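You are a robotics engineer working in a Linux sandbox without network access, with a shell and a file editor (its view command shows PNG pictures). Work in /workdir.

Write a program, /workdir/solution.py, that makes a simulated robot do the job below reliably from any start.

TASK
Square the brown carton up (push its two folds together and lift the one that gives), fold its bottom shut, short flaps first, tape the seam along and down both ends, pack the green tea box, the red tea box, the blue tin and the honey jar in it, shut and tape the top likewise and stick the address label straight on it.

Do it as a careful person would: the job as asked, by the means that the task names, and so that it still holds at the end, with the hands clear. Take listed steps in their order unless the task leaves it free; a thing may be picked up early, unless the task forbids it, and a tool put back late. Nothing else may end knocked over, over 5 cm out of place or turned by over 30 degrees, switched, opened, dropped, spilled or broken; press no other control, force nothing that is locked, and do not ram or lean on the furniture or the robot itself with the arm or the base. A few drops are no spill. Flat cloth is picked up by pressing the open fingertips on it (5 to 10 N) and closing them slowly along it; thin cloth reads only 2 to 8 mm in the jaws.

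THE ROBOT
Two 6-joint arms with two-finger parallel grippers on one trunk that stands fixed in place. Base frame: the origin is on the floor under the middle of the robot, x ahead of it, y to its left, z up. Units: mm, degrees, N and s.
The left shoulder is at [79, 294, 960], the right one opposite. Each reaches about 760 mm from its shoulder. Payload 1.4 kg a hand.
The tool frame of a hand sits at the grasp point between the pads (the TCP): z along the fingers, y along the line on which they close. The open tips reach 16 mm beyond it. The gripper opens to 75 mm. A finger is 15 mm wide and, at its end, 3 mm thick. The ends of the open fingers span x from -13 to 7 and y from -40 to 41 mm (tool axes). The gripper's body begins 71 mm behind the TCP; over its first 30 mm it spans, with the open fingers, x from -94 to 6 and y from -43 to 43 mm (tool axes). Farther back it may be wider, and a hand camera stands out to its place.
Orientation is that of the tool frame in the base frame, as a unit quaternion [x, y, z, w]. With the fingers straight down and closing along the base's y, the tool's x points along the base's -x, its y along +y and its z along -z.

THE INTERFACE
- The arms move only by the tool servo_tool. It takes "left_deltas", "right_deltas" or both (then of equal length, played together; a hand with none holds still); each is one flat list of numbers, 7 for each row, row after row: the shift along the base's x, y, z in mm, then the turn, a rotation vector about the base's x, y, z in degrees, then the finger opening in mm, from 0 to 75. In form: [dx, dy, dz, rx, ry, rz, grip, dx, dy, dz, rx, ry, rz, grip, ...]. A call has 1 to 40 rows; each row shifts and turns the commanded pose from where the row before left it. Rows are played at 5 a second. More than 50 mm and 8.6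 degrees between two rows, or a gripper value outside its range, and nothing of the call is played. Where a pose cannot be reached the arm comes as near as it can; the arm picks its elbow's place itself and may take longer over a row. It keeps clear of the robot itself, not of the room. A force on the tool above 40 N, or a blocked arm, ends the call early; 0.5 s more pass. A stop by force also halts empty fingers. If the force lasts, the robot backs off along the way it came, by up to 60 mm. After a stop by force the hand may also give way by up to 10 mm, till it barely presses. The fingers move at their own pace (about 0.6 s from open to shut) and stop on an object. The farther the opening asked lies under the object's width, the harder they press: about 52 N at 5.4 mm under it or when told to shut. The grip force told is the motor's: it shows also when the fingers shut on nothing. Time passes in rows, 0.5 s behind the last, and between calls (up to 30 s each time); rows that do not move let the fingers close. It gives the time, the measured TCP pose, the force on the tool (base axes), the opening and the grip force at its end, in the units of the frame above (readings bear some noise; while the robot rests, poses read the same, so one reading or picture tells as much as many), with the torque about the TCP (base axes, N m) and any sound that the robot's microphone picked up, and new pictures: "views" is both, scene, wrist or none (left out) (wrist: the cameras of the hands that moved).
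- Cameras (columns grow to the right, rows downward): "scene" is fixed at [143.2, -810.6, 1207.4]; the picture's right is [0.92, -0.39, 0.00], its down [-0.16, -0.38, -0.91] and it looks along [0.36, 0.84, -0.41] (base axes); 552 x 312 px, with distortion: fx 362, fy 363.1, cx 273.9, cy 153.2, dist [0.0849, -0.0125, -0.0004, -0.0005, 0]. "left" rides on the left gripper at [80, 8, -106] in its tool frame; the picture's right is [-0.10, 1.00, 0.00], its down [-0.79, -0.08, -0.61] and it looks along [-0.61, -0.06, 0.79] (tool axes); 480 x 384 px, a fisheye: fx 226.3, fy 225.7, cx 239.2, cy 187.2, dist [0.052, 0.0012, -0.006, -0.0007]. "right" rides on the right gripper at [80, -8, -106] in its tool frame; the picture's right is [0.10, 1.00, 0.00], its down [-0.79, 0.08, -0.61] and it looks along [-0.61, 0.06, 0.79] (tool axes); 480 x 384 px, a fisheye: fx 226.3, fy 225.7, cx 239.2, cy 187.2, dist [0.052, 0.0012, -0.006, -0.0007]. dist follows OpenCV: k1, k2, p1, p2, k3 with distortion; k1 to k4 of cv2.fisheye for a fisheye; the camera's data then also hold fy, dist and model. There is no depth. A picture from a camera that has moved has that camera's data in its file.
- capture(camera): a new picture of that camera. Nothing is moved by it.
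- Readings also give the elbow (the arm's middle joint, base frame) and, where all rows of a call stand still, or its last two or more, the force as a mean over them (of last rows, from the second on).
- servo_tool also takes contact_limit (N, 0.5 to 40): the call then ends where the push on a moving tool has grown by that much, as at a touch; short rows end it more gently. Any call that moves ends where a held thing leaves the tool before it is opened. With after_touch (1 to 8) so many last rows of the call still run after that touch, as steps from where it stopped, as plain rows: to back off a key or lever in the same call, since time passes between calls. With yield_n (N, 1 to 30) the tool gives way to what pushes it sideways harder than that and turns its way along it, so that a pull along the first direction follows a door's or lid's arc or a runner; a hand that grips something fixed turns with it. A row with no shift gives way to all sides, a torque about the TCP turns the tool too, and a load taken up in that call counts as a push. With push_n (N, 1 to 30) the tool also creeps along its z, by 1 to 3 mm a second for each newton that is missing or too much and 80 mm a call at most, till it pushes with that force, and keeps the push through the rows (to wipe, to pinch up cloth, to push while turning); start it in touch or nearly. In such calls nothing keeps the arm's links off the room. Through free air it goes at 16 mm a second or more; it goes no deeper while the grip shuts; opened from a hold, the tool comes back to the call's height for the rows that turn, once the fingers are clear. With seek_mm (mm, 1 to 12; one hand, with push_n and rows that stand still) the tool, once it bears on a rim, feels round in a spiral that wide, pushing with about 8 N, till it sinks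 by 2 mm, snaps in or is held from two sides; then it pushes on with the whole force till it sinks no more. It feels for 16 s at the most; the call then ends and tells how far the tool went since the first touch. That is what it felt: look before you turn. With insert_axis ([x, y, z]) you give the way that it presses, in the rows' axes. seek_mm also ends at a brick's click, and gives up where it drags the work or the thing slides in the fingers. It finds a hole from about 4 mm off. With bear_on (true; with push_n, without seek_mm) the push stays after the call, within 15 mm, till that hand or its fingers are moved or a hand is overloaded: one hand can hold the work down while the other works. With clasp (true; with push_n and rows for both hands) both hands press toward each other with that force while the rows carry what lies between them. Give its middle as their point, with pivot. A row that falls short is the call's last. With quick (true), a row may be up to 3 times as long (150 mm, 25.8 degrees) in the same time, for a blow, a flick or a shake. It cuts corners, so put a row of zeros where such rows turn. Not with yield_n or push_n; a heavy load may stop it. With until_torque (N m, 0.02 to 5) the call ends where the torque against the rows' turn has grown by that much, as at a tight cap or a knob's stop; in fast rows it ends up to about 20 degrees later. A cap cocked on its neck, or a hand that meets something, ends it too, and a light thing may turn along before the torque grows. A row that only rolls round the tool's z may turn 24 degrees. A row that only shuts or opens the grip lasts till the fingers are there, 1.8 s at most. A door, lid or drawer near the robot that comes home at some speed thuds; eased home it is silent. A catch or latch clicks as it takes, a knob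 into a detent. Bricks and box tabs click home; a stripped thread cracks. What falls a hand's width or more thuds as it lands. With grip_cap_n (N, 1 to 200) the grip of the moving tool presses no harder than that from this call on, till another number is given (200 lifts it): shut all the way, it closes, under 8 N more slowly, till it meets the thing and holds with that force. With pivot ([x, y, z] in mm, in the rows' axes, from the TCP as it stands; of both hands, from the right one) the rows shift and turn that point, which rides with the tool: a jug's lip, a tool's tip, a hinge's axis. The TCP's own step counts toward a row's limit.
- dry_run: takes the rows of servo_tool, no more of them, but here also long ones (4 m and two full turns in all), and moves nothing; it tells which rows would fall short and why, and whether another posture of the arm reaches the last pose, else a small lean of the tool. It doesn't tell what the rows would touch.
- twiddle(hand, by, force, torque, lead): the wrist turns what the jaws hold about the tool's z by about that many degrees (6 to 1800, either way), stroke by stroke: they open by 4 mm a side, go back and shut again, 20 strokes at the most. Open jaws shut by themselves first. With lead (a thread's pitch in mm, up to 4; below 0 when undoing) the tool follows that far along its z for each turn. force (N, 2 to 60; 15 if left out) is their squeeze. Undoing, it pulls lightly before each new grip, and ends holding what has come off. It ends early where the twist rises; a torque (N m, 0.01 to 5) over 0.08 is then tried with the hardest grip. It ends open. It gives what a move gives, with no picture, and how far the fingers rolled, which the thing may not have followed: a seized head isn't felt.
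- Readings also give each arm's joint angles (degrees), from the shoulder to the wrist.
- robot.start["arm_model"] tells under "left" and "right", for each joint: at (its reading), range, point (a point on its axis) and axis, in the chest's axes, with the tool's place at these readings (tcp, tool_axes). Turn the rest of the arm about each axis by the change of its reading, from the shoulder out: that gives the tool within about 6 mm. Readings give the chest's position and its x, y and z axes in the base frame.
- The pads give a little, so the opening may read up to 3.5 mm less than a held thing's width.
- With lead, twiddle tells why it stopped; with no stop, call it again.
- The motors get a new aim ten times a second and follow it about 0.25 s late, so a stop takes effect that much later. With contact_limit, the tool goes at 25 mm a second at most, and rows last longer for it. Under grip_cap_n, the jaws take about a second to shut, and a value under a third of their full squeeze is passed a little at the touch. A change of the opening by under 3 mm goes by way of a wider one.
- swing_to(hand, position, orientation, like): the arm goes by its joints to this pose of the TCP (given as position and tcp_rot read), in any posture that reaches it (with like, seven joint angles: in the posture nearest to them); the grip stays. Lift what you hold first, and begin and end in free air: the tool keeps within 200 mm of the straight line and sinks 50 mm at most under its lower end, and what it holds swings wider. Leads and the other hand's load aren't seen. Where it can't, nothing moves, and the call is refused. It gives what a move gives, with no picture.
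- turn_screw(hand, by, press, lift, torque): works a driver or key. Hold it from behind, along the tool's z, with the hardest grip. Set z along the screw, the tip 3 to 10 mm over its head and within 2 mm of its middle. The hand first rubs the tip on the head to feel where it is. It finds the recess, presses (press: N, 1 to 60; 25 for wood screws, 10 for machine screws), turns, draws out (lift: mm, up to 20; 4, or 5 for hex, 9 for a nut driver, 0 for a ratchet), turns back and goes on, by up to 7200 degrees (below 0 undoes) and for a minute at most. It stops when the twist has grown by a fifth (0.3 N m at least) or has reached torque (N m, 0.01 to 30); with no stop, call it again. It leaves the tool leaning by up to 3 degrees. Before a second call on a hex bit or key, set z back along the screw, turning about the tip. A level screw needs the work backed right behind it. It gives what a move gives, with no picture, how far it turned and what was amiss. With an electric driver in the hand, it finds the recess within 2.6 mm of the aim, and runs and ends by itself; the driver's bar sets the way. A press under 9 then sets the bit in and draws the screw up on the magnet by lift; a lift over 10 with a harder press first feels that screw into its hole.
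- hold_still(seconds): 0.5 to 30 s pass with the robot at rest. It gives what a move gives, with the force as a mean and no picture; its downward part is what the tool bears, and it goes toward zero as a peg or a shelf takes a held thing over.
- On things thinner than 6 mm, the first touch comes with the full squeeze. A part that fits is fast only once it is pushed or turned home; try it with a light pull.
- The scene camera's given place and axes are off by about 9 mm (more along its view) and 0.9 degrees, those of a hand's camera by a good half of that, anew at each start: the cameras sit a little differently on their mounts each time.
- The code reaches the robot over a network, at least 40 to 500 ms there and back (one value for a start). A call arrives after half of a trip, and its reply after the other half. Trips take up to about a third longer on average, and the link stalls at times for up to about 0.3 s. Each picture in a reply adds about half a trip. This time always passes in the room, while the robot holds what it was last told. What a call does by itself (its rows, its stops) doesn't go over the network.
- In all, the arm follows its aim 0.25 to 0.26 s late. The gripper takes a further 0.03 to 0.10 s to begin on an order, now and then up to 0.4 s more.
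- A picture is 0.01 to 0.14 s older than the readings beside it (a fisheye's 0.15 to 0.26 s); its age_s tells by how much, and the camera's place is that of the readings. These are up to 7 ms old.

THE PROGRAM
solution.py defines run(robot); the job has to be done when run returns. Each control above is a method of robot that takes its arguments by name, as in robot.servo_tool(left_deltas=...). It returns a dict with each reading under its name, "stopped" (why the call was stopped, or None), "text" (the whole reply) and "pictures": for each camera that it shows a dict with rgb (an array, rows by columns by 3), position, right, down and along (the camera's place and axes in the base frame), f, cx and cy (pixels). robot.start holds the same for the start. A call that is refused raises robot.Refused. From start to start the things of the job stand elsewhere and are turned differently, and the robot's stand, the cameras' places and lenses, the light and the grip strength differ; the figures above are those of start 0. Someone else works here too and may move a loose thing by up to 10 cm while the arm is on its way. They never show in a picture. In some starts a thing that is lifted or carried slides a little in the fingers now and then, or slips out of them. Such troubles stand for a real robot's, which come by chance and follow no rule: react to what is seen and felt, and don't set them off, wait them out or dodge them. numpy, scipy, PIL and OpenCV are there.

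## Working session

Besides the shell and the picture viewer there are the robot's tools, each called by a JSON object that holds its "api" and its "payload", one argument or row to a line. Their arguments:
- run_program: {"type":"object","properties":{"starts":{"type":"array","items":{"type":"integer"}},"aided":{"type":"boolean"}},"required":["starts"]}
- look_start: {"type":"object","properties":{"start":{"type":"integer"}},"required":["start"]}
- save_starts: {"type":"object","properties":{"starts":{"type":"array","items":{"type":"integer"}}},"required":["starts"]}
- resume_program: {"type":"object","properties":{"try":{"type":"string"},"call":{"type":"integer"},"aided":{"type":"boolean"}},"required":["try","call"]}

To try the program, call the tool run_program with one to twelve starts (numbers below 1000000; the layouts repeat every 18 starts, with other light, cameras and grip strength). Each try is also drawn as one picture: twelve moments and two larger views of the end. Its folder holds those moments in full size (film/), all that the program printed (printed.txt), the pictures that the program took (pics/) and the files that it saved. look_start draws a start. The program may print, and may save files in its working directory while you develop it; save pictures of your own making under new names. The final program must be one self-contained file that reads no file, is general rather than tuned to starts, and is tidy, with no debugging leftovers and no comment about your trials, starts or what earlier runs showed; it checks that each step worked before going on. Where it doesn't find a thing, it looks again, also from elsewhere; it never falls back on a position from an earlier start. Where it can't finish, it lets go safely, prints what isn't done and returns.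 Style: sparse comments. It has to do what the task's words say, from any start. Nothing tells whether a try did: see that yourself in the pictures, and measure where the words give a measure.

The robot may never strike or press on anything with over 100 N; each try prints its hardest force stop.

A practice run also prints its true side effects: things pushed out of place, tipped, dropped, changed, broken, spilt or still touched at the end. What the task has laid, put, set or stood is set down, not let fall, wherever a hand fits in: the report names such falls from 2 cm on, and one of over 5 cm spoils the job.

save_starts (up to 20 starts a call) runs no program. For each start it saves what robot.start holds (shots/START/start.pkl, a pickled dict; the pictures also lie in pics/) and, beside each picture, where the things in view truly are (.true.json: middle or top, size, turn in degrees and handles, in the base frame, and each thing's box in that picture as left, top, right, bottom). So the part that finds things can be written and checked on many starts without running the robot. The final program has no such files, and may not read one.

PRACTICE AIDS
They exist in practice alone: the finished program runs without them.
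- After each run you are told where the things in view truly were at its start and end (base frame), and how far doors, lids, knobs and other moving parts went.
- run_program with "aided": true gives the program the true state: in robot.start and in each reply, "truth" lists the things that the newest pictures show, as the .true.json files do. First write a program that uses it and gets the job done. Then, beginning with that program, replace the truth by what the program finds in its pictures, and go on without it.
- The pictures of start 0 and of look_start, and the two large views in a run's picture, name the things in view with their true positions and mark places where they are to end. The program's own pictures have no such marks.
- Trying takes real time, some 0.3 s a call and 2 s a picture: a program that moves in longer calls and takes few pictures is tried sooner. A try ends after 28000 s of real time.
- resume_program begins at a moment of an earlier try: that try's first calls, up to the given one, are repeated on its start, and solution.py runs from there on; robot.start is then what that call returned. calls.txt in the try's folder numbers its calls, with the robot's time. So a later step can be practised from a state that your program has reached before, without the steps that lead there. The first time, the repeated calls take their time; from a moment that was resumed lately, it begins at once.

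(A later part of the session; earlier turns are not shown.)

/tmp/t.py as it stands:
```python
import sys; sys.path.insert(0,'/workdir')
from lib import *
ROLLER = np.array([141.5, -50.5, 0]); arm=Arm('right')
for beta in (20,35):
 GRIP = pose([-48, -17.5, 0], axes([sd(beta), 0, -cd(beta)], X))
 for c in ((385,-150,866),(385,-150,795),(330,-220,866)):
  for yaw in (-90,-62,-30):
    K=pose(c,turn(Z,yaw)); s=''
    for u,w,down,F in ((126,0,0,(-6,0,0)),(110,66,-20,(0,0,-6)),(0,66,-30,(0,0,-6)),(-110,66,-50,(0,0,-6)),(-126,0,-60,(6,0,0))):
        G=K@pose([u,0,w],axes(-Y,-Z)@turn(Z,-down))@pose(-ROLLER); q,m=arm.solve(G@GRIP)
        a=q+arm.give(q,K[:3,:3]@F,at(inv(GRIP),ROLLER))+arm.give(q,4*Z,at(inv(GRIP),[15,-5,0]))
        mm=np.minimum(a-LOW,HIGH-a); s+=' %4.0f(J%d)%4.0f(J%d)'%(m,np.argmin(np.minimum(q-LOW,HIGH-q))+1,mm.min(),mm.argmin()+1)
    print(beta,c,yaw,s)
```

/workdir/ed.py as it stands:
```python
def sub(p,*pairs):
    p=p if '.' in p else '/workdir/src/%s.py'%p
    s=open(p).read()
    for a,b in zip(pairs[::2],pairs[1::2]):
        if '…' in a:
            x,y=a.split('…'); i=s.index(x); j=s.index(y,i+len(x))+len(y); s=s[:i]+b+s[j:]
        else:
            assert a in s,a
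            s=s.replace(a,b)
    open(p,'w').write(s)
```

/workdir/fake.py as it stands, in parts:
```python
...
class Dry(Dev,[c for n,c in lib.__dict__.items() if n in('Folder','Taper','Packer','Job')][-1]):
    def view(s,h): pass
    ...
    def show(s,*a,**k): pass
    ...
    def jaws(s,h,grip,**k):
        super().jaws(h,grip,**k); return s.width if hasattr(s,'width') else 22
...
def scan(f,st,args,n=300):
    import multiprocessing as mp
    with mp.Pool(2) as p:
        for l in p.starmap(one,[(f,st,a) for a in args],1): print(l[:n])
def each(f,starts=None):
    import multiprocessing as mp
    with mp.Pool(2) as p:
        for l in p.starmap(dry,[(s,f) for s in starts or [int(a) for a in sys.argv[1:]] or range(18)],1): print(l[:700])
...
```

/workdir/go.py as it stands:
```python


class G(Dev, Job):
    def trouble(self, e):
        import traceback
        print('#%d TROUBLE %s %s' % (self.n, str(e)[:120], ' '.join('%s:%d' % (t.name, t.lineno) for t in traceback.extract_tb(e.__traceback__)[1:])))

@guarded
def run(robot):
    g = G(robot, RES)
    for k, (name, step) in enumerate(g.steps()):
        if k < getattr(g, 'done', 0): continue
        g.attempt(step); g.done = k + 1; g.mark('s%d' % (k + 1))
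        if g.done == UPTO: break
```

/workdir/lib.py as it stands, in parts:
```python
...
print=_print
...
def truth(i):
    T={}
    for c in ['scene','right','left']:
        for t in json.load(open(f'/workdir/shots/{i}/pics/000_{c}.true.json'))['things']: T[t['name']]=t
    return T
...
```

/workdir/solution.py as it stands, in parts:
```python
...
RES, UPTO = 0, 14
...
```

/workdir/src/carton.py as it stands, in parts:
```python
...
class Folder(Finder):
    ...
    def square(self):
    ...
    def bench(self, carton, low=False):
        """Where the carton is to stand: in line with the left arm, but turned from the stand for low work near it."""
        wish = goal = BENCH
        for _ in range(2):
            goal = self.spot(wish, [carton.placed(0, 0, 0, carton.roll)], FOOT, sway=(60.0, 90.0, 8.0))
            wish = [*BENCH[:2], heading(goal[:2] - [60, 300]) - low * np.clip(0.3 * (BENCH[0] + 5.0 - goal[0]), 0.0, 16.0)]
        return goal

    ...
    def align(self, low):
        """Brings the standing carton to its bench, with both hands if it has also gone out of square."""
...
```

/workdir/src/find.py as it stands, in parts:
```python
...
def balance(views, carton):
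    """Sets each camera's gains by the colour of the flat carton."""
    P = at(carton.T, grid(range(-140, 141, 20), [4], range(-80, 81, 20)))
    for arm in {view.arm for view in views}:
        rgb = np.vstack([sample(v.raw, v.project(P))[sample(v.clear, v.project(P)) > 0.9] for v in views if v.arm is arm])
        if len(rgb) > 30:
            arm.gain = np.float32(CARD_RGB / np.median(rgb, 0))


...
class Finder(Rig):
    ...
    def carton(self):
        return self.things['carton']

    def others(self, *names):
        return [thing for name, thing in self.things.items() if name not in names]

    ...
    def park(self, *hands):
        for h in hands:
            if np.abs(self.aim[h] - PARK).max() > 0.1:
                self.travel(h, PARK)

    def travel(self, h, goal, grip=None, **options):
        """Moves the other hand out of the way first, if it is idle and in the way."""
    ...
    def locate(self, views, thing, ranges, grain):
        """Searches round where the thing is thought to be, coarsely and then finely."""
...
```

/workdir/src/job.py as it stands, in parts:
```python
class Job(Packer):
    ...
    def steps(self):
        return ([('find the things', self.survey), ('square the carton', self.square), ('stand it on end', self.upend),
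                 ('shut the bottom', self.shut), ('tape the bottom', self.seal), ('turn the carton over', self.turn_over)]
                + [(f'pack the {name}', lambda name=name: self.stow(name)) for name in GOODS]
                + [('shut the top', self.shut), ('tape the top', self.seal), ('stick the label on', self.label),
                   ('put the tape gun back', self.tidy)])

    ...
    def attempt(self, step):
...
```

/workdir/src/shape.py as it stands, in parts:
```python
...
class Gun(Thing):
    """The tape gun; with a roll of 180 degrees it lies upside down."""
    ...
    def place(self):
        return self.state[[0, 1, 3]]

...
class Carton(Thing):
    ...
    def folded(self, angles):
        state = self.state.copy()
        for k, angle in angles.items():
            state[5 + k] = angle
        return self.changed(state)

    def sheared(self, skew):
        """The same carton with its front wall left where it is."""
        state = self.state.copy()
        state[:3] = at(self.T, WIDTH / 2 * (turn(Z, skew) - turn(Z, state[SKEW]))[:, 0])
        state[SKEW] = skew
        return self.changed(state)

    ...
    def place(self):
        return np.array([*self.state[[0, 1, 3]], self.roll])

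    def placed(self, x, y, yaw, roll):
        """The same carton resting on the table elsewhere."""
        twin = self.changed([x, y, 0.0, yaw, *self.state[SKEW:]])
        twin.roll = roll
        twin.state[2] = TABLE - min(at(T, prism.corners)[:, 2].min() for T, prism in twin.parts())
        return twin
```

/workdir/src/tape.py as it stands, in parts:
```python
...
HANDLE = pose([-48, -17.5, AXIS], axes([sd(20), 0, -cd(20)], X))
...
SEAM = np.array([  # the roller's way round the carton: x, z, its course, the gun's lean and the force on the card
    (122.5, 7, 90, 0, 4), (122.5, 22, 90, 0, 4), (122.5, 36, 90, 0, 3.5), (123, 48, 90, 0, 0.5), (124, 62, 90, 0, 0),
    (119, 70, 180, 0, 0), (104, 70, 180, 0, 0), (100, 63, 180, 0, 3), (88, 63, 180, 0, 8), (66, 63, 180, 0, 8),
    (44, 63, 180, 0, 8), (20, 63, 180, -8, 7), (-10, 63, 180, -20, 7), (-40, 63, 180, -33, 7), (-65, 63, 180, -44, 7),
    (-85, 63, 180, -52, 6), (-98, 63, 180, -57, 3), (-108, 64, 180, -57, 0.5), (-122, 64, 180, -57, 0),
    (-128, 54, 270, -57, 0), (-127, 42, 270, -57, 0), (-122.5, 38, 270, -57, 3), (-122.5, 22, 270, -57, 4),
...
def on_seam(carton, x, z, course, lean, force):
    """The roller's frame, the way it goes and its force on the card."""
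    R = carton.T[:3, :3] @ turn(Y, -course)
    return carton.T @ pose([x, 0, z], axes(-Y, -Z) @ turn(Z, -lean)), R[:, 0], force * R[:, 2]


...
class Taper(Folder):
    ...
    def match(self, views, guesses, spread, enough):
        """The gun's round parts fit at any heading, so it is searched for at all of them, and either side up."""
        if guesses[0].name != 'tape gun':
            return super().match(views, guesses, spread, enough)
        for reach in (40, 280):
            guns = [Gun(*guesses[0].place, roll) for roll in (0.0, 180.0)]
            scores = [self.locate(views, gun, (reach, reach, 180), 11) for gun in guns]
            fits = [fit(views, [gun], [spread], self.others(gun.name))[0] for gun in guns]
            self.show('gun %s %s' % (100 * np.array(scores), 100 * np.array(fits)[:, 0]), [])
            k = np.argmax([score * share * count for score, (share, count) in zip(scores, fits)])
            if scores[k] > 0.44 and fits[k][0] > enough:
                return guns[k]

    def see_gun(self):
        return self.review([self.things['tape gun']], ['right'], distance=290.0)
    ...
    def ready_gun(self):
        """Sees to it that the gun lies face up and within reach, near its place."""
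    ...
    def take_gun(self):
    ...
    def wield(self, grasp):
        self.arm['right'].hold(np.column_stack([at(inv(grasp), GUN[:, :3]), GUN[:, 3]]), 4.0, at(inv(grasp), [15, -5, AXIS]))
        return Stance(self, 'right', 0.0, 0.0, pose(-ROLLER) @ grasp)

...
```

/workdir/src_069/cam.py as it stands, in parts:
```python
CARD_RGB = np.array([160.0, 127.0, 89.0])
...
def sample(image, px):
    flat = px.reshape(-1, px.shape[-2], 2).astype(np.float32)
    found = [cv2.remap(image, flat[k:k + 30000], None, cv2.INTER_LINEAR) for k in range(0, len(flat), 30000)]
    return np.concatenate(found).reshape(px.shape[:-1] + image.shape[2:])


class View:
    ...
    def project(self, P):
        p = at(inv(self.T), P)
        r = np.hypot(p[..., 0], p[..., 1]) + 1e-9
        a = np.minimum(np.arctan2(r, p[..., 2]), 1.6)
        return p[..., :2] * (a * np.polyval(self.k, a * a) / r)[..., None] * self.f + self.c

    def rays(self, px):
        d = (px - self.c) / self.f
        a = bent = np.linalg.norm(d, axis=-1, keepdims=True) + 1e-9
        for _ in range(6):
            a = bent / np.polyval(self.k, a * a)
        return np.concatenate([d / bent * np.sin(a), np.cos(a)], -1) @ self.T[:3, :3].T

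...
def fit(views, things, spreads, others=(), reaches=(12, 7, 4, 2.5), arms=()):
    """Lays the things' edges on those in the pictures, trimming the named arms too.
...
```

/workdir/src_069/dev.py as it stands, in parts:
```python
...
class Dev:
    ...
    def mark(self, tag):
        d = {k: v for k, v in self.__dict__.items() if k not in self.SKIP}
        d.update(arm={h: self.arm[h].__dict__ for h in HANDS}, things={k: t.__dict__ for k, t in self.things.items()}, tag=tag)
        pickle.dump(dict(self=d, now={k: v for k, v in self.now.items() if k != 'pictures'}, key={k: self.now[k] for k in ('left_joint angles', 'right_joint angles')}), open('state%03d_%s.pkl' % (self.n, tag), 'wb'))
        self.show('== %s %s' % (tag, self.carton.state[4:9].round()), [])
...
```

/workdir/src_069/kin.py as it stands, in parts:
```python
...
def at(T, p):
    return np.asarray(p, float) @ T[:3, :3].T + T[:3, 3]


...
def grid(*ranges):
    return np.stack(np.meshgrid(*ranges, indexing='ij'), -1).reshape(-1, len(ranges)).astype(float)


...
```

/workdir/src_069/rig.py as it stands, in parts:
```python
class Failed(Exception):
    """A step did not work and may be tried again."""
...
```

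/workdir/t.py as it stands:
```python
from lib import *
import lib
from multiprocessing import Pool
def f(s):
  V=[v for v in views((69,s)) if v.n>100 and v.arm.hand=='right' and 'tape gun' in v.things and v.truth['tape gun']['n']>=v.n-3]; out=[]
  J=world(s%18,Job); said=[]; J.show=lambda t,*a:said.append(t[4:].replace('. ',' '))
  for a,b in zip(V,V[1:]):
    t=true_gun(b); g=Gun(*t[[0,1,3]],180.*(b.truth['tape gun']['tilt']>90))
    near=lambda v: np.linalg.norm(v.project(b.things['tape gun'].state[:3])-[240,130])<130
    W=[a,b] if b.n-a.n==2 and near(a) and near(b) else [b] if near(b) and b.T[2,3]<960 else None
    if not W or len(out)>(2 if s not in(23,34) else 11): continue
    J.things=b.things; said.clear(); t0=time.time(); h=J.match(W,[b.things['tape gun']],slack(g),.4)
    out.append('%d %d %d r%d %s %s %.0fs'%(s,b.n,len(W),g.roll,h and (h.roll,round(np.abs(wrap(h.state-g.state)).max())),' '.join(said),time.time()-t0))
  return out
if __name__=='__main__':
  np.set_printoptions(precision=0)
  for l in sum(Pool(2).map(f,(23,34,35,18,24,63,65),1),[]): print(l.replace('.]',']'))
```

```bash
cd /workdir && python3 - <<'E'
from ed import sub
sub('tape','''        for reach in (40, 280):…                return guns[k]
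''','''        for reach in (40, 280):
            for gun in (Gun(*guesses[0].place, roll) for roll in (0.0, 180.0)):
                score = self.locate(views, gun, (reach, reach, 180), 11)
                share = fit(views, [gun], [spread], self.others(gun.name))[0][0]
                if score > 0.44 and share > enough:
                    hub = np.vstack([view.colours(at(gun.T, grid(range(20, 53, 8), (-14, -7, 0), [54 * (not gun.roll)]))) for view in views])
                    self.show('gun %.2f %.2f %.2f' % (score, share, np.median(hub[:, 0] / hub[:, 1])), [])
                    if len(hub) and (np.median(hub[:, 0] / hub[:, 1]) < 1.3) == bool(gun.roll):
                        return gun
''')
sub('cam','''    def rays(self, px):''','''    def colours(self, P):
        """Those of the points that are in clear sight."""
        px = self.project(P)
        return sample(self.rgb, px)[sample(self.clear, px) > 0.9] + 1.0

    def rays(self, px):''')
sub('find','''        rgb = np.vstack([sample(v.raw, v.project(P))[sample(v.clear, v.project(P)) > 0.9] for v in views if v.arm is arm])
        if len(rgb) > 30:
            arm.gain = np.float32(CARD_RGB / np.median(rgb, 0))''','''        rgb = np.vstack([view.colours(P) for view in views if view.arm is arm])
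        if len(rgb) > 30:
            arm.gain = np.float32(arm.gain * CARD_RGB / np.median(rgb, 0))''')
E
sed -i 's/else 11)/else 5)/' t.py; python3 t.py | paste - - ; cat > t4.py <<'E'
from fake import *
def f(g,x,y,yaw,roll):
    g.why=2.5
    g.things['carton']=g.carton.sheared(90).folded({0:90,1:50,2:90,3:50}); c=g.carton.placed(0,0,0,0.); g.things['carton']=c.placed(*g.bench(c),0.)
    g.home=g.things['tape gun'].place; g.things['tape gun']=Gun(x,y,yaw,roll)
    g.show=lambda t,*a,**k:lib.print(t.split('to ')[-1])
    np.set_printoptions(precision=0)
    g.ready_gun()
scan(f,5,[(585,-604,154,180),(585,-552,120,0),(514,-623,40,0),(500,-500,0,180),(520,-560,-90,180),(450,-560,90,180),(520,-520,-140,0),(600,-520,-40,180),(480,-600,-100,0),(400,-480,180,180)],400)
E
time python3 t4.py | sed 's/\. / /g; s/\.\]/]/g'
```

```text
23 232 1 r0 (0.0, 1) 0.56 0.70 3.22 0s	23 234 2 r0 (0.0, 1) 0.65 0.76 3.16 1s
23 237 1 r0 (0.0, 1) 0.58 0.83 2.82 0s	23 309 1 r180 None  5s
23 321 1 r180 (180.0, 2) 0.49 0.62 1.06 5s	23 323 2 r180 (180.0, 1) 0.67 0.69 1.08 9s
34 251 2 r0 (0.0, 1) 0.65 0.77 2.83 1s	34 254 1 r0 (0.0, 0) 0.52 0.73 2.27 0s
34 607 1 r0 (0.0, 1) 0.57 0.79 3.01 0s	34 609 2 r0 (0.0, 1) 0.65 0.78 2.90 1s
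34 612 1 r0 (0.0, 1) 0.52 0.73 2.28 0s	34 691 1 r0 None  5s
35 215 2 r0 (0.0, 0) 0.64 0.62 2.97 1s	35 227 1 r0 (0.0, 2) 0.55 0.76 3.32 0s
35 229 2 r0 (0.0, 2) 0.61 0.78 3.27 1s	18 246 1 r0 (0.0, 2) 0.53 0.69 3.03 0s
18 248 2 r0 (0.0, 1) 0.63 0.76 3.00 1s	18 251 1 r0 (0.0, 1) 0.58 0.75 2.56 0s
24 358 2 r0 (0.0, 0) 0.65 0.86 3.07 0s	63 246 1 r0 (0.0, 1) 0.61 0.81 3.26 0s
63 248 2 r0 (0.0, 1) 0.71 0.83 3.17 1s	63 251 1 r0 (0.0, 1) 0.58 0.80 2.51 0s
65 282 2 r0 (0.0, 1) 0.61 0.67 3.13 1s	65 294 1 r0 (0.0, 3) 0.48 0.72 3.05 0s
65 296 2 r0 (0.0, 1) 0.59 0.63 2.91 1s	
(585, -604, 154, 180) cpu23 t90 [ 456 -478 154] 180 at 14; shift_gun r 12.1 3:carton48=-0.9; [ 456 -478 36] 0 at 14
(585, -552, 120, 0) cpu9 t63 [ 456 -478 86] 0 at 14; [ 456 -478 36] 0 at 45
(514, -623, 40, 0) cpu5 t44 [ 456 -478 36] 0 at 45
(500, -500, 0, 180) cpu15 t87 [ 495 -560 116] 0 at 14; [ 456 -478 36] 0 at 14
(520, -560, -90, 180) cpu16 t88 [ 495 -560 116] 0 at 14; [ 456 -478 36] 0 at 14
(450, -560, 90, 180) cpu13 t64 [ 456 -478 36] 0 at 14
(520, -520, -140, 0) cpu9 t68 [ 501 -508 -87] 0 at 45; [ 456 -478 36] 0 at 45
(600, -520, -40, 180) cpu15 t88 [ 495 -560 116] 0 at 14; [ 456 -478 36] 0 at 14
(480, -600, -100, 0) cpu5 t42 [ 456 -478 36] 0 at 45
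(400, -480, 180, 180) cpu11 t58 [ 456 -478 36] 0 at 14
real	1m4.841s
user	1m54.320s
sys	0m7.847s
```

```bash
cd /workdir && cat mk && sed -n '1,/^@guarded/p' go.py > exp/drop.py && cat >> exp/drop.py <<'E'
def run(robot):
    g = G(robot, RES)
    for k, (name, step) in enumerate(g.steps()[:3]):
        g.attempt(step); g.done = k + 1; g.mark('s%d' % (k + 1))
    def where():
        t = g.truth['tape gun']; print('GUN', t['centre'], t['yaw'], t['tilt'], g.things['tape gun'].place)
    def step():
        g.ready_gun(); where()
        if not hasattr(g, 'dropped'):
            g.take_gun(); g.park('left')
            g.travel('right', g.wield(HANDLE)(on_seam(g.carton, SEAM[0, 0] + 45, *SEAM[0, 1:])[0]))
            g.dropped = True
            g.jaws('right', 30.0); g.jaws('right', 0.0)
            raise Failed('dropped')
    g.attempt(lambda: g.align(False))
    g.attempt(step); g.mark('up')
    g.attempt(g.tidy); where(); print('home', g.home)
E
./mk 0 3 exp/drop.py; cat > t4.py <<'E'
from fake import *
def f(g):
    g.why=2.0; g.square(); lib.print(g.carton.place[:3].round())
each(f)
E
time python3 t4.py | sed 's/\. / /g; s/\.\]/]/g'
```

```text
#!/bin/bash
# mk RES UPTO [file]
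cd /workdir; (cat src/{kin,body,shape,cam,rig,find,carton,tape,pack,job,dev}.py; echo "RES, UPTO = $1, $2"; cat ${3:-go.py}) > solution.py; python3 -m py_compile solution.py; date +%T
12:23:04
0 cpu12 t146 [ 459 -105 -85]
1 cpu5 t117 [ 440 -215 -95]
2 cpu12 t146 [ 396 -235 -100]
3 cpu13 t145 [ 458 -104 -79]
4 cpu12 t142 [ 397 -141 -98]
5 cpu13 t143 [428 -85 -87]
6 cpu12 t140 [ 411 -116 -97]
7 cpu11 t145 [ 453 -201 -95]
8 cpu11 t148 [ 511 -140 -88]
9 cpu11 t156 [ 385 -288 -104]
10 cpu11 t145 [ 410 -199 -89]
11 cpu11 t156 [ 529 -289 -96]
12 cpu11 t151 [ 411 -223 -89]
13 cpu12 t142 [485 -81 -94]
14 cpu12 t149 [ 492 -206 -92]
15 cpu11 t145 [ 476 -225 -112]
16 cpu11 t148 [ 449 -233 -100]
17 cpu7 t152 [ 440 -161 -75]
real	1m41.889s
user	3m7.026s
sys	0m10.941s
```

{"api": "run_program", "payload": {
  "starts": [20,58,24,65,63,26,23,34],
  "aided": true
}}

```text
start 20: the program ran to its end; ended at 688 s after 216 calls; force stops 0; side effects: none; picture: runs/070_start20/film.png
truly, at the start (base frame, mm): brown carton middle [339.0, -205.0, 742.0], turned -90.0 degrees; green tea box middle [265.0, 30.0, 760.0], turned 63.0 degrees; brown carton inside top [294.0, -205.0, 818.0], turned -90.0 degrees; red tea box middle [258.0, 168.0, 760.0], turned -179.0 degrees; blue tin middle [379.0, 20.0, 760.0], turned -56.0 degrees; honey jar middle [513.0, -66.0, 760.0], turned -116.0 degrees; address label middle [484.0, 60.0, 815.0], turned -90.0 degrees; brown carton left wall middle [339.0, -170.0, 748.0], turned to 2.0 degrees (shut 90.0, open 0.0); brown carton left bottom flap middle [254.0, -170.0, 748.0], turned to 0.0 degrees (shut 90.0, open 0.0); brown carton front bottom flap middle [250.0, -205.0, 742.0], turned to 0.0 degrees (shut 90.0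, open 0.0); brown carton left top flap middle [424.0, -170.0, 748.0], turned to 0.0 degrees (shut 90.0, open 0.0); brown carton front top flap middle [428.0, -205.0, 742.0], turned to 0.0 degrees (shut 90.0, open 0.0); label feeder middle [510.0, 60.0, 777.0], turned -90.0 degrees; brown carton back wall middle [339.0, -355.0, 751.0], turned to 178.0 degrees (shut 90.0, open 0.0); brown carton back bottom flap middle [250.0, -355.0, 751.0], turned to 0.0 degrees (shut 90.0, open 0.0); brown carton back top flap middle [428.0, -355.0, 751.0], turned to 0.0 degrees (shut 90.0, open 0.0)
truly, at the end (base frame, mm): brown carton middle [339.0, -210.0, 866.0], turned -54.0 degrees; green tea box middle [265.0, 30.0, 760.0], turned 63.0 degrees; brown carton inside top [401.0, -165.0, 911.0], turned -54.0 degrees; red tea box middle [258.0, 168.0, 760.0], turned -179.0 degrees; blue tin middle [379.0, 20.0, 760.0], turned -56.0 degrees; honey jar middle [513.0, -66.0, 760.0], turned -116.0 degrees; address label middle [484.0, 60.0, 815.0], turned -90.0 degrees; brown carton right bottom flap middle [468.0, -256.0, 951.0], turned to 1.1 degrees (shut 90.0, open 0.0); brown carton front bottom flap middle [339.0, -210.0, 955.0], turned to 0.1 degrees (shut 90.0, open 0.0); brown carton right wall middle [468.0, -256.0, 866.0], turned to 88.2 degrees (shut 90.0, open 0.0); brown carton right top flap middle [468.0, -257.0, 782.0], turned to -0.0 degrees (shut 90.0, open 0.0); brown carton front top flap middle [340.0, -210.0, 778.0], turned to 0.9 degrees (shut 90.0, open 0.0); brown carton back bottom flap middle [465.0, -123.0, 955.0], turned to 0.1 degrees (shut 90.0, open 0.0); red tape gun middle [602.0, -523.0, 793.0], turned 82.0 degrees; brown carton left bottom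 flap middle [336.0, -76.0, 951.0], turned to 0.4 degrees (shut 90.0, open 0.0); brown carton back wall middle [466.0, -123.0, 866.0], turned to 91.8 degrees (shut 90.0, open 0.0)
truly, parts that move: brown carton left wall turns from 90 (shut) to 0 (open) degrees: 2 at the start, 2 to 130.5 on the way, 88.2 at the end; brown carton left bottom flap turns from 90 (shut) to 0 (open) degrees: 0 at the start, 0 to 0.4 on the way, 0.4 at the end; brown carton front bottom flap turns from 90 (shut) to 0 (open) degrees: 0 at the start, -1.8 to 0.2 on the way, 0.1 at the end; brown carton left top flap turns from 90 (shut) to 0 (open) degrees: 0 at the start, 0 to 0 on the way, 0 at the end; brown carton front top flap turns from 90 (shut) to 0 (open) degrees: 0 at the start, 0 to 1.3 on the way, 0.9 at the end; brown carton back wall turns from 90 (shut) to 0 (open) degrees: 178 at the start, 49.5 to 178 on the way, 91.8 at the end; brown carton back bottom flap turns from 90 (shut) to 0 (open) degrees: 0 at the start, -8.8 to 0.4 on the way, 0.1 at the end; brown carton back top flap turns from 90 (shut) to 0 (open) degrees: 0 at the start, 0 to 0.5 on the way, 0.5 at the end

start 58: the program ran to its end; ended at 663 s after 208 calls; force stops 0; side effects: tape gun on the floor; picture: runs/070_start58/film.png
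truly, at the start (base frame, mm): brown carton middle [288.0, -143.0, 742.0], turned -72.0 degrees; green tea box middle [371.0, 51.0, 760.0], turned 12.0 degrees; brown carton inside top [246.0, -156.0, 818.0], turned -72.0 degrees; red tea box middle [265.0, 202.0, 760.0], turned -172.0 degrees; blue tin middle [397.0, 150.0, 760.0], turned 157.0 degrees; honey jar middle [342.0, 324.0, 760.0], turned -33.0 degrees; address label middle [536.0, 156.0, 815.0], turned -96.0 degrees; brown carton left top flap middle [358.0, -83.0, 748.0], turned to 0.0 degrees (shut 90.0, open 0.0); brown carton left wall middle [277.0, -109.0, 748.0], turned to 2.0 degrees (shut 90.0, open 0.0); brown carton front top flap middle [373.0, -115.0, 742.0], turned to 0.0 degrees (shut 90.0, open 0.0); brown carton left bottom flap middle [197.0, -136.0, 748.0], turned to 0.0 degrees (shut 90.0, open 0.0); brown carton front bottom flap middle [204.0, -170.0, 742.0], turned to 0.0 degrees (shut 90.0, open 0.0); brown carton back top flap middle [420.0, -257.0, 751.0], turned to 0.0 degrees (shut 90.0, open 0.0); brown carton back wall middle [335.0, -285.0, 751.0], turned to 178.0 degrees (shut 90.0, open 0.0); brown carton back bottom flap middle [251.0, -313.0, 751.0], turned to 0.0 degrees (shut 90.0, open 0.0); brown carton right wall middle [346.0, -318.0, 744.0], turned to 2.0 degrees (shut 90.0, open 0.0)
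truly, at the end (base frame, mm): brown carton middle [306.0, -209.0, 866.0], turned -56.0 degrees; green tea box middle [371.0, 51.0, 760.0], turned 12.0 degrees; brown carton inside top [369.0, -165.0, 911.0], turned -56.0 degrees; red tea box middle [265.0, 202.0, 760.0], turned -172.0 degrees; blue tin middle [397.0, 150.0, 760.0], turned 157.0 degrees; honey jar middle [342.0, 324.0, 760.0], turned -33.0 degrees; address label middle [536.0, 156.0, 815.0], turned -96.0 degrees; brown carton right bottom flap middle [432.0, -256.0, 951.0], turned to -0.7 degrees (shut 90.0, open 0.0); brown carton front bottom flap middle [306.0, -209.0, 955.0], turned to 0.1 degrees (shut 90.0, open 0.0); brown carton right wall middle [431.0, -256.0, 866.0], turned to 91.2 degrees (shut 90.0, open 0.0); brown carton right top flap middle [431.0, -256.0, 782.0], turned to -0.0 degrees (shut 90.0, open 0.0); brown carton back bottom flap middle [430.0, -120.0, 955.0], turned to 1.3 degrees (shut 90.0, open 0.0); brown carton front top flap middle [306.0, -208.0, 778.0], turned to 0.9 degrees (shut 90.0, open 0.0); brown carton back wall middle [430.0, -119.0, 866.0], turned to 88.8 degrees (shut 90.0, open 0.0); brown carton left bottom flap middle [305.0, -72.0, 951.0], turned to 0.4 degrees (shut 90.0, open 0.0); brown carton left wall middle [305.0, -72.0, 866.0], turned to 91.2 degrees (shut 90.0, open 0.0)
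truly, parts that move: brown carton left top flap turns from 90 (shut) to 0 (open) degrees: 0 at the start, 0 to 0 on the way, 0 at the end; brown carton left wall turns from 90 (shut) to 0 (open) degrees: 2 at the start, 2 to 131 on the way, 91.2 at the end; brown carton front top flap turns from 90 (shut) to 0 (open) degrees: 0 at the start, 0 to 1.2 on the way, 0.9 at the end; brown carton left bottom flap turns from 90 (shut) to 0 (open) degrees: 0 at the start, 0 to 0.4 on the way, 0.4 at the end; brown carton front bottom flap turns from 90 (shut) to 0 (open) degrees: 0 at the start, -1.2 to 0.1 on the way, 0.1 at the end; brown carton back top flap turns from 90 (shut) to 0 (open) degrees: 0 at the start, 0 to 0.5 on the way, 0.5 at the end; brown carton back wall turns from 90 (shut) to 0 (open) degrees: 178 at the start, 49 to 178 on the way, 88.8 at the end; brown carton back bottom flap turns from 90 (shut) to 0 (open) degrees: 0 at the start, -9.3 to 2.5 on the way, 1.3 at the end

start 24: the program ran to its end; ended at 510 s after 194 calls; force stops 0; side effects: none; picture: runs/070_start24/film.png
truly, at the start (base frame, mm): brown carton middle [343.0, -116.0, 742.0], turned -94.0 degrees; green tea box middle [424.0, 91.0, 760.0], turned 62.0 degrees; brown carton inside top [299.0, -112.0, 818.0], turned -94.0 degrees; red tea box middle [299.0, 158.0, 760.0], turned 25.0 degrees; blue tin middle [367.0, 287.0, 760.0], turned 7.0 degrees; honey jar middle [281.0, 68.0, 760.0], turned -1.0 degrees; address label middle [549.0, 156.0, 815.0], turned -120.0 degrees; brown carton left bottom flap middle [261.0, -74.0, 748.0], turned to 0.0 degrees (shut 90.0, open 0.0); brown carton front bottom flap middle [254.0, -109.0, 742.0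], turned to 0.0 degrees (shut 90.0, open 0.0); brown carton left wall middle [346.0, -81.0, 748.0], turned to 2.0 degrees (shut 90.0, open 0.0); brown carton back bottom flap middle [243.0, -258.0, 751.0], turned to 0.0 degrees (shut 90.0, open 0.0); brown carton back wall middle [332.0, -265.0, 751.0], turned to 178.0 degrees (shut 90.0, open 0.0); brown carton left top flap middle [430.0, -87.0, 748.0], turned to 0.0 degrees (shut 90.0, open 0.0); brown carton front top flap middle [432.0, -122.0, 742.0], turned to 0.0 degrees (shut 90.0, open 0.0); label feeder middle [572.0, 143.0, 777.0], turned -120.0 degrees; brown carton right bottom flap middle [244.0, -294.0, 744.0], turned to -0.0 degrees (shut 90.0, open 0.0)
truly, at the end (base frame, mm): brown carton middle [342.0, -185.0, 866.0], turned -54.0 degrees; green tea box middle [424.0, 91.0, 760.0], turned 62.0 degrees; brown carton inside top [404.0, -140.0, 911.0], turned -54.0 degrees; red tea box middle [299.0, 158.0, 760.0], turned 25.0 degrees; blue tin middle [367.0, 287.0, 760.0], turned 7.0 degrees; honey jar middle [281.0, 68.0, 760.0], turned -1.0 degrees; address label middle [549.0, 156.0, 815.0], turned -120.0 degrees; brown carton right bottom flap middle [471.0, -232.0, 951.0], turned to 0.5 degrees (shut 90.0, open 0.0); brown carton front bottom flap middle [342.0, -185.0, 955.0], turned to 0.1 degrees (shut 90.0, open 0.0); red tape gun middle [411.0, -462.0, 769.0], turned 11.0 degrees; brown carton right wall middle [471.0, -232.0, 866.0], turned to 87.9 degrees (shut 90.0, open 0.0); brown carton right top flap middle [471.0, -231.0, 782.0], turned to 1.2 degrees (shut 90.0, open 0.0); brown carton front top flap middle [342.0, -184.0, 778.0], turned to 1.2 degrees (shut 90.0, open 0.0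); brown carton back bottom flap middle [469.0, -98.0, 955.0], turned to -0.4 degrees (shut 90.0, open 0.0); brown carton left bottom flap middle [340.0, -52.0, 951.0], turned to 0.6 degrees (shut 90.0, open 0.0); brown carton back wall middle [469.0, -98.0, 866.0], turned to 92.1 degrees (shut 90.0, open 0.0)
truly, parts that move: brown carton left bottom flap turns from 90 (shut) to 0 (open) degrees: 0 at the start, 0 to 0.6 on the way, 0.6 at the end; brown carton front bottom flap turns from 90 (shut) to 0 (open) degrees: 0 at the start, -1.8 to 0.2 on the way, 0.1 at the end; brown carton left wall turns from 90 (shut) to 0 (open) degrees: 2 at the start, 2 to 129.2 on the way, 87.9 at the end; brown carton back bottom flap turns from 90 (shut) to 0 (open) degrees: 0 at the start, -9.3 to 0 on the way, -0.4 at the end; brown carton back wall turns from 90 (shut) to 0 (open) degrees: 178 at the start, 50.8 to 178 on the way, 92.1 at the end; brown carton left top flap turns from 90 (shut) to 0 (open) degrees: 0 at the start, 0 to 0 on the way, 0 at the end; brown carton front top flap turns from 90 (shut) to 0 (open) degrees: 0 at the start, 0 to 1.2 on the way, 1.2 at the end; brown carton right bottom flap turns from 90 (shut) to 0 (open) degrees: -0 at the start, -0 to 5.1 on the way, 0.5 at the end

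start 65: the program ran to its end; ended at 383 s after 145 calls; force stops 0; side effects: none; picture: runs/070_start65/film.png
truly, at the start (base frame, mm): brown carton middle [523.0, -248.0, 742.0], turned -86.0 degrees; green tea box middle [635.0, 121.0, 760.0], turned -61.0 degrees; brown carton inside top [479.0, -252.0, 818.0], turned -86.0 degrees; red tea box middle [513.0, 134.0, 760.0], turned 55.0 degrees; blue tin middle [452.0, -45.0, 760.0], turned -126.0 degrees; honey jar middle [406.0, 113.0, 760.0], turned -31.0 degrees; address label middle [583.0, -39.0, 815.0], turned -76.0 degrees; brown carton left bottom flap middle [436.0, -220.0, 748.0], turned to 0.0 degrees (shut 90.0, open 0.0); brown carton front bottom flap middle [435.0, -255.0, 742.0], turned to 0.0 degrees (shut 90.0, open 0.0); brown carton left wall middle [520.0, -213.0, 748.0], turned to 2.0 degrees (shut 90.0, open 0.0); brown carton back bottom flap middle [446.0, -405.0, 751.0], turned to 0.0 degrees (shut 90.0, open 0.0); brown carton right bottom flap middle [453.0, -439.0, 744.0], turned to -0.0 degrees (shut 90.0, open 0.0); brown carton back wall middle [535.0, -398.0, 751.0], turned to 178.0 degrees (shut 90.0, open 0.0); brown carton left top flap middle [605.0, -207.0, 748.0], turned to 0.0 degrees (shut 90.0, open 0.0); brown carton front top flap middle [612.0, -242.0, 742.0], turned to 0.0 degrees (shut 90.0, open 0.0); brown carton right wall middle [537.0, -433.0, 744.0], turned to 2.0 degrees (shut 90.0, open 0.0)
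truly, at the end (base frame, mm): brown carton middle [501.0, -294.0, 742.0], turned -94.0 degrees; green tea box middle [635.0, 121.0, 760.0], turned -61.0 degrees; brown carton inside top [457.0, -291.0, 819.0], turned -94.0 degrees; red tea box middle [513.0, 134.0, 760.0], turned 55.0 degrees; blue tin middle [452.0, -45.0, 760.0], turned -126.0 degrees; honey jar middle [406.0, 113.0, 760.0], turned -31.0 degrees; address label middle [583.0, -39.0, 815.0], turned -76.0 degrees; brown carton back bottom flap middle [401.0, -437.0, 751.0], turned to -0.0 degrees (shut 90.0, open 0.0); brown carton right bottom flap middle [402.0, -472.0, 744.0], turned to -0.0 degrees (shut 90.0, open 0.0); brown carton back wall middle [490.0, -444.0, 751.0], turned to 178.0 degrees (shut 90.0, open 0.0); brown carton right wall middle [487.0, -479.0, 744.0], turned to 2.0 degrees (shut 90.0, open 0.0); brown carton front bottom flap middle [413.0, -287.0, 742.0], turned to -0.0 degrees (shut 90.0, open 0.0); brown carton left bottom flap middle [419.0, -253.0, 748.0], turned to 0.4 degrees (shut 90.0, open 0.0); brown carton left wall middle [504.0, -259.0, 748.0], turned to 2.0 degrees (shut 90.0, open 0.0); brown carton back top flap middle [578.0, -451.0, 751.0], turned to 0.0 degrees (shut 90.0, open 0.0); brown carton right top flap middle [572.0, -485.0, 744.0], turned to -0.0 degrees (shut 90.0, open 0.0)
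truly, parts that move: brown carton left bottom flap turns from 90 (shut) to 0 (open) degrees: 0 at the start, 0 to 0.5 on the way, 0.4 at the end; brown carton front bottom flap turns from 90 (shut) to 0 (open) degrees: 0 at the start, 0 to 0 on the way, -0 at the end; brown carton left wall turns from 90 (shut) to 0 (open) degrees: 2 at the start, 2 to 2 on the way, 2 at the end; brown carton back bottom flap turns from 90 (shut) to 0 (open) degrees: 0 at the start, -0.1 to 0 on the way, -0 at the end; brown carton right bottom flap turns from 90 (shut) to 0 (open) degrees: -0 at the start, -0 to -0 on the way, -0 at the end; brown carton back wall turns from 90 (shut) to 0 (open) degrees: 178 at the start, 178 to 178 on the way, 178 at the end; brown carton left top flap turns from 90 (shut) to 0 (open) degrees: 0 at the start, 0 to 0 on the way, 0 at the end; brown carton front top flap turns from 90 (shut) to 0 (open) degrees: 0 at the start, 0 to 0.4 on the way, 0.3 at the end

start 63: the program ran to its end; ended at 593 s after 213 calls; force stops 0; side effects: none; picture: runs/070_start63/film.png
truly, at the start (base frame, mm): brown carton middle [372.0, -291.0, 742.0], turned -84.0 degrees; green tea box middle [369.0, 155.0, 760.0], turned 95.0 degrees; brown carton inside top [328.0, -296.0, 818.0], turned -84.0 degrees; red tea box middle [249.0, 121.0, 760.0], turned 86.0 degrees; blue tin middle [282.0, 29.0, 760.0], turned 179.0 degrees; honey jar middle [264.0, -61.0, 760.0], turned -51.0 degrees; address label middle [409.0, -50.0, 815.0], turned -112.0 degrees; brown carton left bottom flap middle [284.0, -266.0, 748.0], turned to 0.0 degrees (shut 90.0, open 0.0); brown carton left wall middle [368.0, -256.0, 748.0], turned to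 2.0 degrees (shut 90.0, open 0.0); brown carton front bottom flap middle [284.0, -301.0, 742.0], turned to 0.0 degrees (shut 90.0, open 0.0); brown carton left top flap middle [453.0, -247.0, 748.0], turned to 0.0 degrees (shut 90.0, open 0.0); brown carton front top flap middle [460.0, -281.0, 742.0], turned to 0.0 degrees (shut 90.0, open 0.0); brown carton back bottom flap middle [301.0, -450.0, 751.0], turned to 0.0 degrees (shut 90.0, open 0.0); brown carton back wall middle [389.0, -440.0, 751.0], turned to 178.0 degrees (shut 90.0, open 0.0); label feeder middle [433.0, -60.0, 777.0], turned -112.0 degrees; brown carton right bottom flap middle [309.0, -485.0, 744.0], turned to -0.0 degrees (shut 90.0, open 0.0)
truly, at the end (base frame, mm): brown carton middle [311.0, -273.0, 866.0], turned -58.0 degrees; green tea box middle [369.0, 155.0, 760.0], turned 95.0 degrees; brown carton inside top [376.0, -232.0, 911.0], turned -58.0 degrees; red tea box middle [249.0, 121.0, 760.0], turned 86.0 degrees; blue tin middle [282.0, 29.0, 760.0], turned 179.0 degrees; honey jar middle [264.0, -61.0, 760.0], turned -51.0 degrees; address label middle [409.0, -50.0, 815.0], turned -112.0 degrees; brown carton right bottom flap middle [437.0, -332.0, 951.0], turned to -0.5 degrees (shut 90.0, open 0.0); brown carton front bottom flap middle [311.0, -273.0, 955.0], turned to 0.1 degrees (shut 90.0, open 0.0); brown carton right wall middle [438.0, -331.0, 866.0], turned to 86.5 degrees (shut 90.0, open 0.0); brown carton back bottom flap middle [446.0, -200.0, 955.0], turned to 0.7 degrees (shut 90.0, open 0.0); brown carton right top flap middle [437.0, -331.0, 782.0], turned to 0.4 degrees (shut 90.0, open 0.0); brown carton left bottom flap middle [320.0, -142.0, 951.0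], turned to 0.6 degrees (shut 90.0, open 0.0); brown carton front top flap middle [312.0, -272.0, 778.0], turned to 1.2 degrees (shut 90.0, open 0.0); brown carton back wall middle [446.0, -200.0, 866.0], turned to 93.5 degrees (shut 90.0, open 0.0); red tape gun middle [346.0, -627.0, 769.0], turned 1.0 degrees
truly, parts that move: brown carton left bottom flap turns from 90 (shut) to 0 (open) degrees: 0 at the start, 0 to 0.7 on the way, 0.6 at the end; brown carton left wall turns from 90 (shut) to 0 (open) degrees: 2 at the start, 2 to 127.4 on the way, 86.5 at the end; brown carton front bottom flap turns from 90 (shut) to 0 (open) degrees: 0 at the start, -1.7 to 0.1 on the way, 0.1 at the end; brown carton left top flap turns from 90 (shut) to 0 (open) degrees: 0 at the start, 0 to 0 on the way, 0 at the end; brown carton front top flap turns from 90 (shut) to 0 (open) degrees: 0 at the start, 0 to 1.2 on the way, 1.2 at the end; brown carton back bottom flap turns from 90 (shut) to 0 (open) degrees: 0 at the start, -8.2 to 0.7 on the way, 0.7 at the end; brown carton back wall turns from 90 (shut) to 0 (open) degrees: 178 at the start, 52.6 to 178 on the way, 93.5 at the end; brown carton right bottom flap turns from 90 (shut) to 0 (open) degrees: -0 at the start, -0.5 to 4.9 on the way, -0.5 at the end

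start 26: the program ran to its end; ended at 1013 s after 382 calls; force stops 0; side effects: none; picture: runs/070_start26/film.png
truly, at the start (base frame, mm): brown carton middle [441.0, -113.0, 742.0], turned -85.0 degrees; green tea box middle [540.0, 236.0, 760.0], turned -21.0 degrees; brown carton inside top [396.0, -117.0, 818.0], turned -85.0 degrees; red tea box middle [454.0, 88.0, 760.0], turned -79.0 degrees; blue tin middle [591.0, 52.0, 760.0], turned 122.0 degrees; honey jar middle [435.0, 220.0, 760.0], turned -70.0 degrees; address label middle [727.0, 74.0, 815.0], turned -114.0 degrees; brown carton left bottom flap middle [353.0, -86.0, 748.0], turned to 0.0 degrees (shut 90.0, open 0.0); brown carton front bottom flap middle [352.0, -121.0, 742.0], turned to 0.0 degrees (shut 90.0, open 0.0); brown carton left wall middle [437.0, -78.0, 748.0], turned to 2.0 degrees (shut 90.0, open 0.0); brown carton back bottom flap middle [366.0, -271.0, 751.0], turned to 0.0 degrees (shut 90.0, open 0.0); brown carton left top flap middle [522.0, -71.0, 748.0], turned to 0.0 degrees (shut 90.0, open 0.0); brown carton right bottom flap middle [373.0, -305.0, 744.0], turned to -0.0 degrees (shut 90.0, open 0.0); brown carton back wall middle [454.0, -263.0, 751.0], turned to 178.0 degrees (shut 90.0, open 0.0); brown carton front top flap middle [529.0, -105.0, 742.0], turned to 0.0 degrees (shut 90.0, open 0.0); brown carton right wall middle [457.0, -298.0, 744.0], turned to 2.0 degrees (shut 90.0, open 0.0)
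truly, at the end (base frame, mm): brown carton middle [371.0, -196.0, 866.0], turned -51.0 degrees; green tea box middle [540.0, 236.0, 760.0], turned -21.0 degrees; brown carton inside top [430.0, -147.0, 911.0], turned -51.0 degrees; red tea box middle [454.0, 88.0, 760.0], turned -79.0 degrees; blue tin middle [591.0, 52.0, 760.0], turned 122.0 degrees; honey jar middle [435.0, 220.0, 760.0], turned -70.0 degrees; address label middle [727.0, 74.0, 815.0], turned -114.0 degrees; brown carton front bottom flap middle [371.0, -196.0, 955.0], turned to 0.1 degrees (shut 90.0, open 0.0); brown carton right bottom flap middle [502.0, -237.0, 951.0], turned to 0.3 degrees (shut 90.0, open 0.0); brown carton right wall middle [503.0, -237.0, 866.0], turned to 87.6 degrees (shut 90.0, open 0.0); brown carton front top flap middle [371.0, -196.0, 778.0], turned to 0.3 degrees (shut 90.0, open 0.0); brown carton right top flap middle [502.0, -236.0, 782.0], turned to 1.1 degrees (shut 90.0, open 0.0); red tape gun middle [543.0, -574.0, 767.0], turned 68.0 degrees; brown carton back bottom flap middle [494.0, -104.0, 955.0], turned to -0.8 degrees (shut 90.0, open 0.0); brown carton left bottom flap middle [362.0, -63.0, 951.0], turned to 0.4 degrees (shut 90.0, open 0.0); brown carton back wall middle [494.0, -104.0, 866.0], turned to 92.4 degrees (shut 90.0, open 0.0)
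truly, parts that move: brown carton left bottom flap turns from 90 (shut) to 0 (open) degrees: 0 at the start, 0 to 0.5 on the way, 0.4 at the end; brown carton front bottom flap turns from 90 (shut) to 0 (open) degrees: 0 at the start, -2.1 to 1.1 on the way, 0.1 at the end; brown carton left wall turns from 90 (shut) to 0 (open) degrees: 2 at the start, 2 to 129.3 on the way, 87.6 at the end; brown carton back bottom flap turns from 90 (shut) to 0 (open) degrees: 0 at the start, -8.1 to 0 on the way, -0.8 at the end; brown carton left top flap turns from 90 (shut) to 0 (open) degrees: 0 at the start, 0 to 0 on the way, 0 at the end; brown carton right bottom flap turns from 90 (shut) to 0 (open) degrees: -0 at the start, -0 to 4.7 on the way, 0.3 at the end; brown carton back wall turns from 90 (shut) to 0 (open) degrees: 178 at the start, 50.7 to 178 on the way, 92.4 at the end; brown carton front top flap turns from 90 (shut) to 0 (open) degrees: 0 at the start, 0 to 1.4 on the way, 0.3 at the end

start 23: the program ran to its end; ended at 549 s after 186 calls; force stops 0; side effects: none; picture: runs/070_start23/film.png
truly, at the start (base frame, mm): brown carton middle [439.0, -55.0, 742.0], turned -90.0 degrees; green tea box middle [348.0, 119.0, 760.0], turned 2.0 degrees; brown carton inside top [394.0, -55.0, 818.0], turned -90.0 degrees; red tea box middle [351.0, 217.0, 760.0], turned -63.0 degrees; blue tin middle [503.0, 328.0, 760.0], turned 79.0 degrees; honey jar middle [433.0, 265.0, 760.0], turned -179.0 degrees; address label middle [584.0, 210.0, 815.0], turned -90.0 degrees; brown carton front bottom flap middle [350.0, -55.0, 742.0], turned to 0.0 degrees (shut 90.0, open 0.0); brown carton left bottom flap middle [354.0, -20.0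, 748.0], turned to 0.0 degrees (shut 90.0, open 0.0); brown carton left wall middle [439.0, -20.0, 748.0], turned to 2.0 degrees (shut 90.0, open 0.0); brown carton back bottom flap middle [350.0, -205.0, 751.0], turned to 0.0 degrees (shut 90.0, open 0.0); brown carton back wall middle [439.0, -205.0, 751.0], turned to 178.0 degrees (shut 90.0, open 0.0); brown carton right bottom flap middle [354.0, -240.0, 744.0], turned to -0.0 degrees (shut 90.0, open 0.0); brown carton right wall middle [439.0, -240.0, 744.0], turned to 2.0 degrees (shut 90.0, open 0.0); brown carton left top flap middle [524.0, -20.0, 748.0], turned to 0.0 degrees (shut 90.0, open 0.0); brown carton front top flap middle [528.0, -55.0, 742.0], turned to 0.0 degrees (shut 90.0, open 0.0)
truly, at the end (base frame, mm): brown carton middle [345.0, -189.0, 866.0], turned -52.0 degrees; green tea box middle [348.0, 119.0, 760.0], turned 2.0 degrees; brown carton inside top [405.0, -142.0, 911.0], turned -52.0 degrees; red tea box middle [351.0, 217.0, 760.0], turned -63.0 degrees; blue tin middle [503.0, 328.0, 760.0], turned 79.0 degrees; honey jar middle [433.0, 265.0, 760.0], turned -179.0 degrees; address label middle [584.0, 210.0, 815.0], turned -90.0 degrees; brown carton front bottom flap middle [345.0, -189.0, 955.0], turned to 0.1 degrees (shut 90.0, open 0.0); brown carton right bottom flap middle [475.0, -233.0, 951.0], turned to -0.5 degrees (shut 90.0, open 0.0); brown carton right wall middle [475.0, -232.0, 866.0], turned to 88.4 degrees (shut 90.0, open 0.0); brown carton right top flap middle [474.0, -232.0, 782.0], turned to 1.3 degrees (shut 90.0, open 0.0); brown carton front top flap middle [345.0, -189.0, 778.0], turned to 1.2 degrees (shut 90.0, open 0.0); brown carton back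 bottom flap middle [468.0, -99.0, 955.0], turned to 0.6 degrees (shut 90.0, open 0.0); brown carton left bottom flap middle [338.0, -56.0, 951.0], turned to 0.7 degrees (shut 90.0, open 0.0); brown carton back wall middle [469.0, -98.0, 866.0], turned to 91.6 degrees (shut 90.0, open 0.0); red tape gun middle [594.0, -631.0, 767.0], turned -178.0 degrees
truly, parts that move: brown carton front bottom flap turns from 90 (shut) to 0 (open) degrees: 0 at the start, -1.7 to 0.1 on the way, 0.1 at the end; brown carton left bottom flap turns from 90 (shut) to 0 (open) degrees: 0 at the start, 0 to 0.7 on the way, 0.7 at the end; brown carton left wall turns from 90 (shut) to 0 (open) degrees: 2 at the start, 2 to 130.3 on the way, 88.4 at the end; brown carton back bottom flap turns from 90 (shut) to 0 (open) degrees: 0 at the start, -10.2 to 0.9 on the way, 0.6 at the end; brown carton back wall turns from 90 (shut) to 0 (open) degrees: 178 at the start, 49.7 to 178 on the way, 91.6 at the end; brown carton right bottom flap turns from 90 (shut) to 0 (open) degrees: -0 at the start, -0.5 to 5.1 on the way, -0.5 at the end; brown carton right wall turns from 90 (shut) to 0 (open) degrees: 2 at the start, 2 to 130.3 on the way, 88.4 at the end; brown carton left top flap turns from 90 (shut) to 0 (open) degrees: 0 at the start, 0 to 0 on the way, 0 at the end

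start 34: the program ran to its end; ended at 601 s after 196 calls; force stops 0; side effects: none; picture: runs/070_start34/film.png
truly, at the start (base frame, mm): brown carton middle [465.0, -233.0, 742.0], turned -101.0 degrees; green tea box middle [395.0, 11.0, 760.0], turned 30.0 degrees; brown carton inside top [421.0, -224.0, 818.0], turned -101.0 degrees; red tea box middle [374.0, 123.0, 760.0], turned -111.0 degrees; blue tin middle [509.0, 17.0, 760.0], turned -161.0 degrees; honey jar middle [610.0, -49.0, 760.0], turned 131.0 degrees; address label middle [686.0, 66.0, 815.0], turned -78.0 degrees; brown carton front bottom flap middle [378.0, -216.0, 742.0], turned to 0.0 degrees (shut 90.0, open 0.0); brown carton left bottom flap middle [388.0, -182.0, 748.0], turned to 0.0 degrees (shut 90.0, open 0.0); brown carton back bottom flap middle [349.0, -363.0, 751.0], turned to 0.0 degrees (shut 90.0, open 0.0); brown carton left wall middle [472.0, -198.0, 748.0], turned to 2.0 degrees (shut 90.0, open 0.0); brown carton right bottom flap middle [347.0, -398.0, 744.0], turned to -0.0 degrees (shut 90.0, open 0.0); brown carton back wall middle [437.0, -380.0, 751.0], turned to 178.0 degrees (shut 90.0, open 0.0); brown carton right wall middle [430.0, -415.0, 744.0], turned to 2.0 degrees (shut 90.0, open 0.0); brown carton left top flap middle [555.0, -214.0, 748.0], turned to 0.0 degrees (shut 90.0, open 0.0); brown carton front top flap middle [552.0, -250.0, 742.0], turned to 0.0 degrees (shut 90.0, open 0.0)
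truly, at the end (base frame, mm): brown carton middle [357.0, -216.0, 866.0], turned -53.0 degrees; green tea box middle [395.0, 11.0, 760.0], turned 30.0 degrees; brown carton inside top [418.0, -170.0, 911.0], turned -53.0 degrees; red tea box middle [374.0, 123.0, 760.0], turned -111.0 degrees; blue tin middle [509.0, 17.0, 760.0], turned -161.0 degrees; honey jar middle [610.0, -49.0, 760.0], turned 131.0 degrees; address label middle [686.0, 66.0, 815.0], turned -78.0 degrees; brown carton front bottom flap middle [357.0, -216.0, 955.0], turned to 0.1 degrees (shut 90.0, open 0.0); brown carton right bottom flap middle [485.0, -258.0, 951.0], turned to 1.5 degrees (shut 90.0, open 0.0); brown carton right wall middle [486.0, -258.0, 866.0], turned to 90.5 degrees (shut 90.0, open 0.0); brown carton front top flap middle [358.0, -216.0, 778.0], turned to 1.3 degrees (shut 90.0, open 0.0); brown carton right top flap middle [486.0, -259.0, 782.0], turned to -0.0 degrees (shut 90.0, open 0.0); brown carton back bottom flap middle [479.0, -122.0, 955.0], turned to -0.4 degrees (shut 90.0, open 0.0); red tape gun middle [600.0, -410.0, 817.0], turned 123.0 degrees; brown carton left bottom flap middle [351.0, -80.0, 951.0], turned to 0.4 degrees (shut 90.0, open 0.0); brown carton back wall middle [479.0, -122.0, 866.0], turned to 89.5 degrees (shut 90.0, open 0.0)
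truly, parts that move: brown carton front bottom flap turns from 90 (shut) to 0 (open) degrees: 0 at the start, -1.7 to 0.1 on the way, 0.1 at the end; brown carton left bottom flap turns from 90 (shut) to 0 (open) degrees: 0 at the start, 0 to 0.5 on the way, 0.4 at the end; brown carton back bottom flap turns from 90 (shut) to 0 (open) degrees: 0 at the start, -8.6 to 0 on the way, -0.4 at the end; brown carton left wall turns from 90 (shut) to 0 (open) degrees: 2 at the start, 2 to 130.2 on the way, 90.5 at the end; brown carton right bottom flap turns from 90 (shut) to 0 (open) degrees: -0 at the start, -0 to 5 on the way, 1.5 at the end; brown carton back wall turns from 90 (shut) to 0 (open) degrees: 178 at the start, 49.8 to 178 on the way, 89.5 at the end; brown carton right wall turns from 90 (shut) to 0 (open) degrees: 2 at the start, 2 to 130.2 on the way, 90.5 at the end; brown carton left top flap turns from 90 (shut) to 0 (open) degrees: 0 at the start, 0 to 0 on the way, 0 at the end
```

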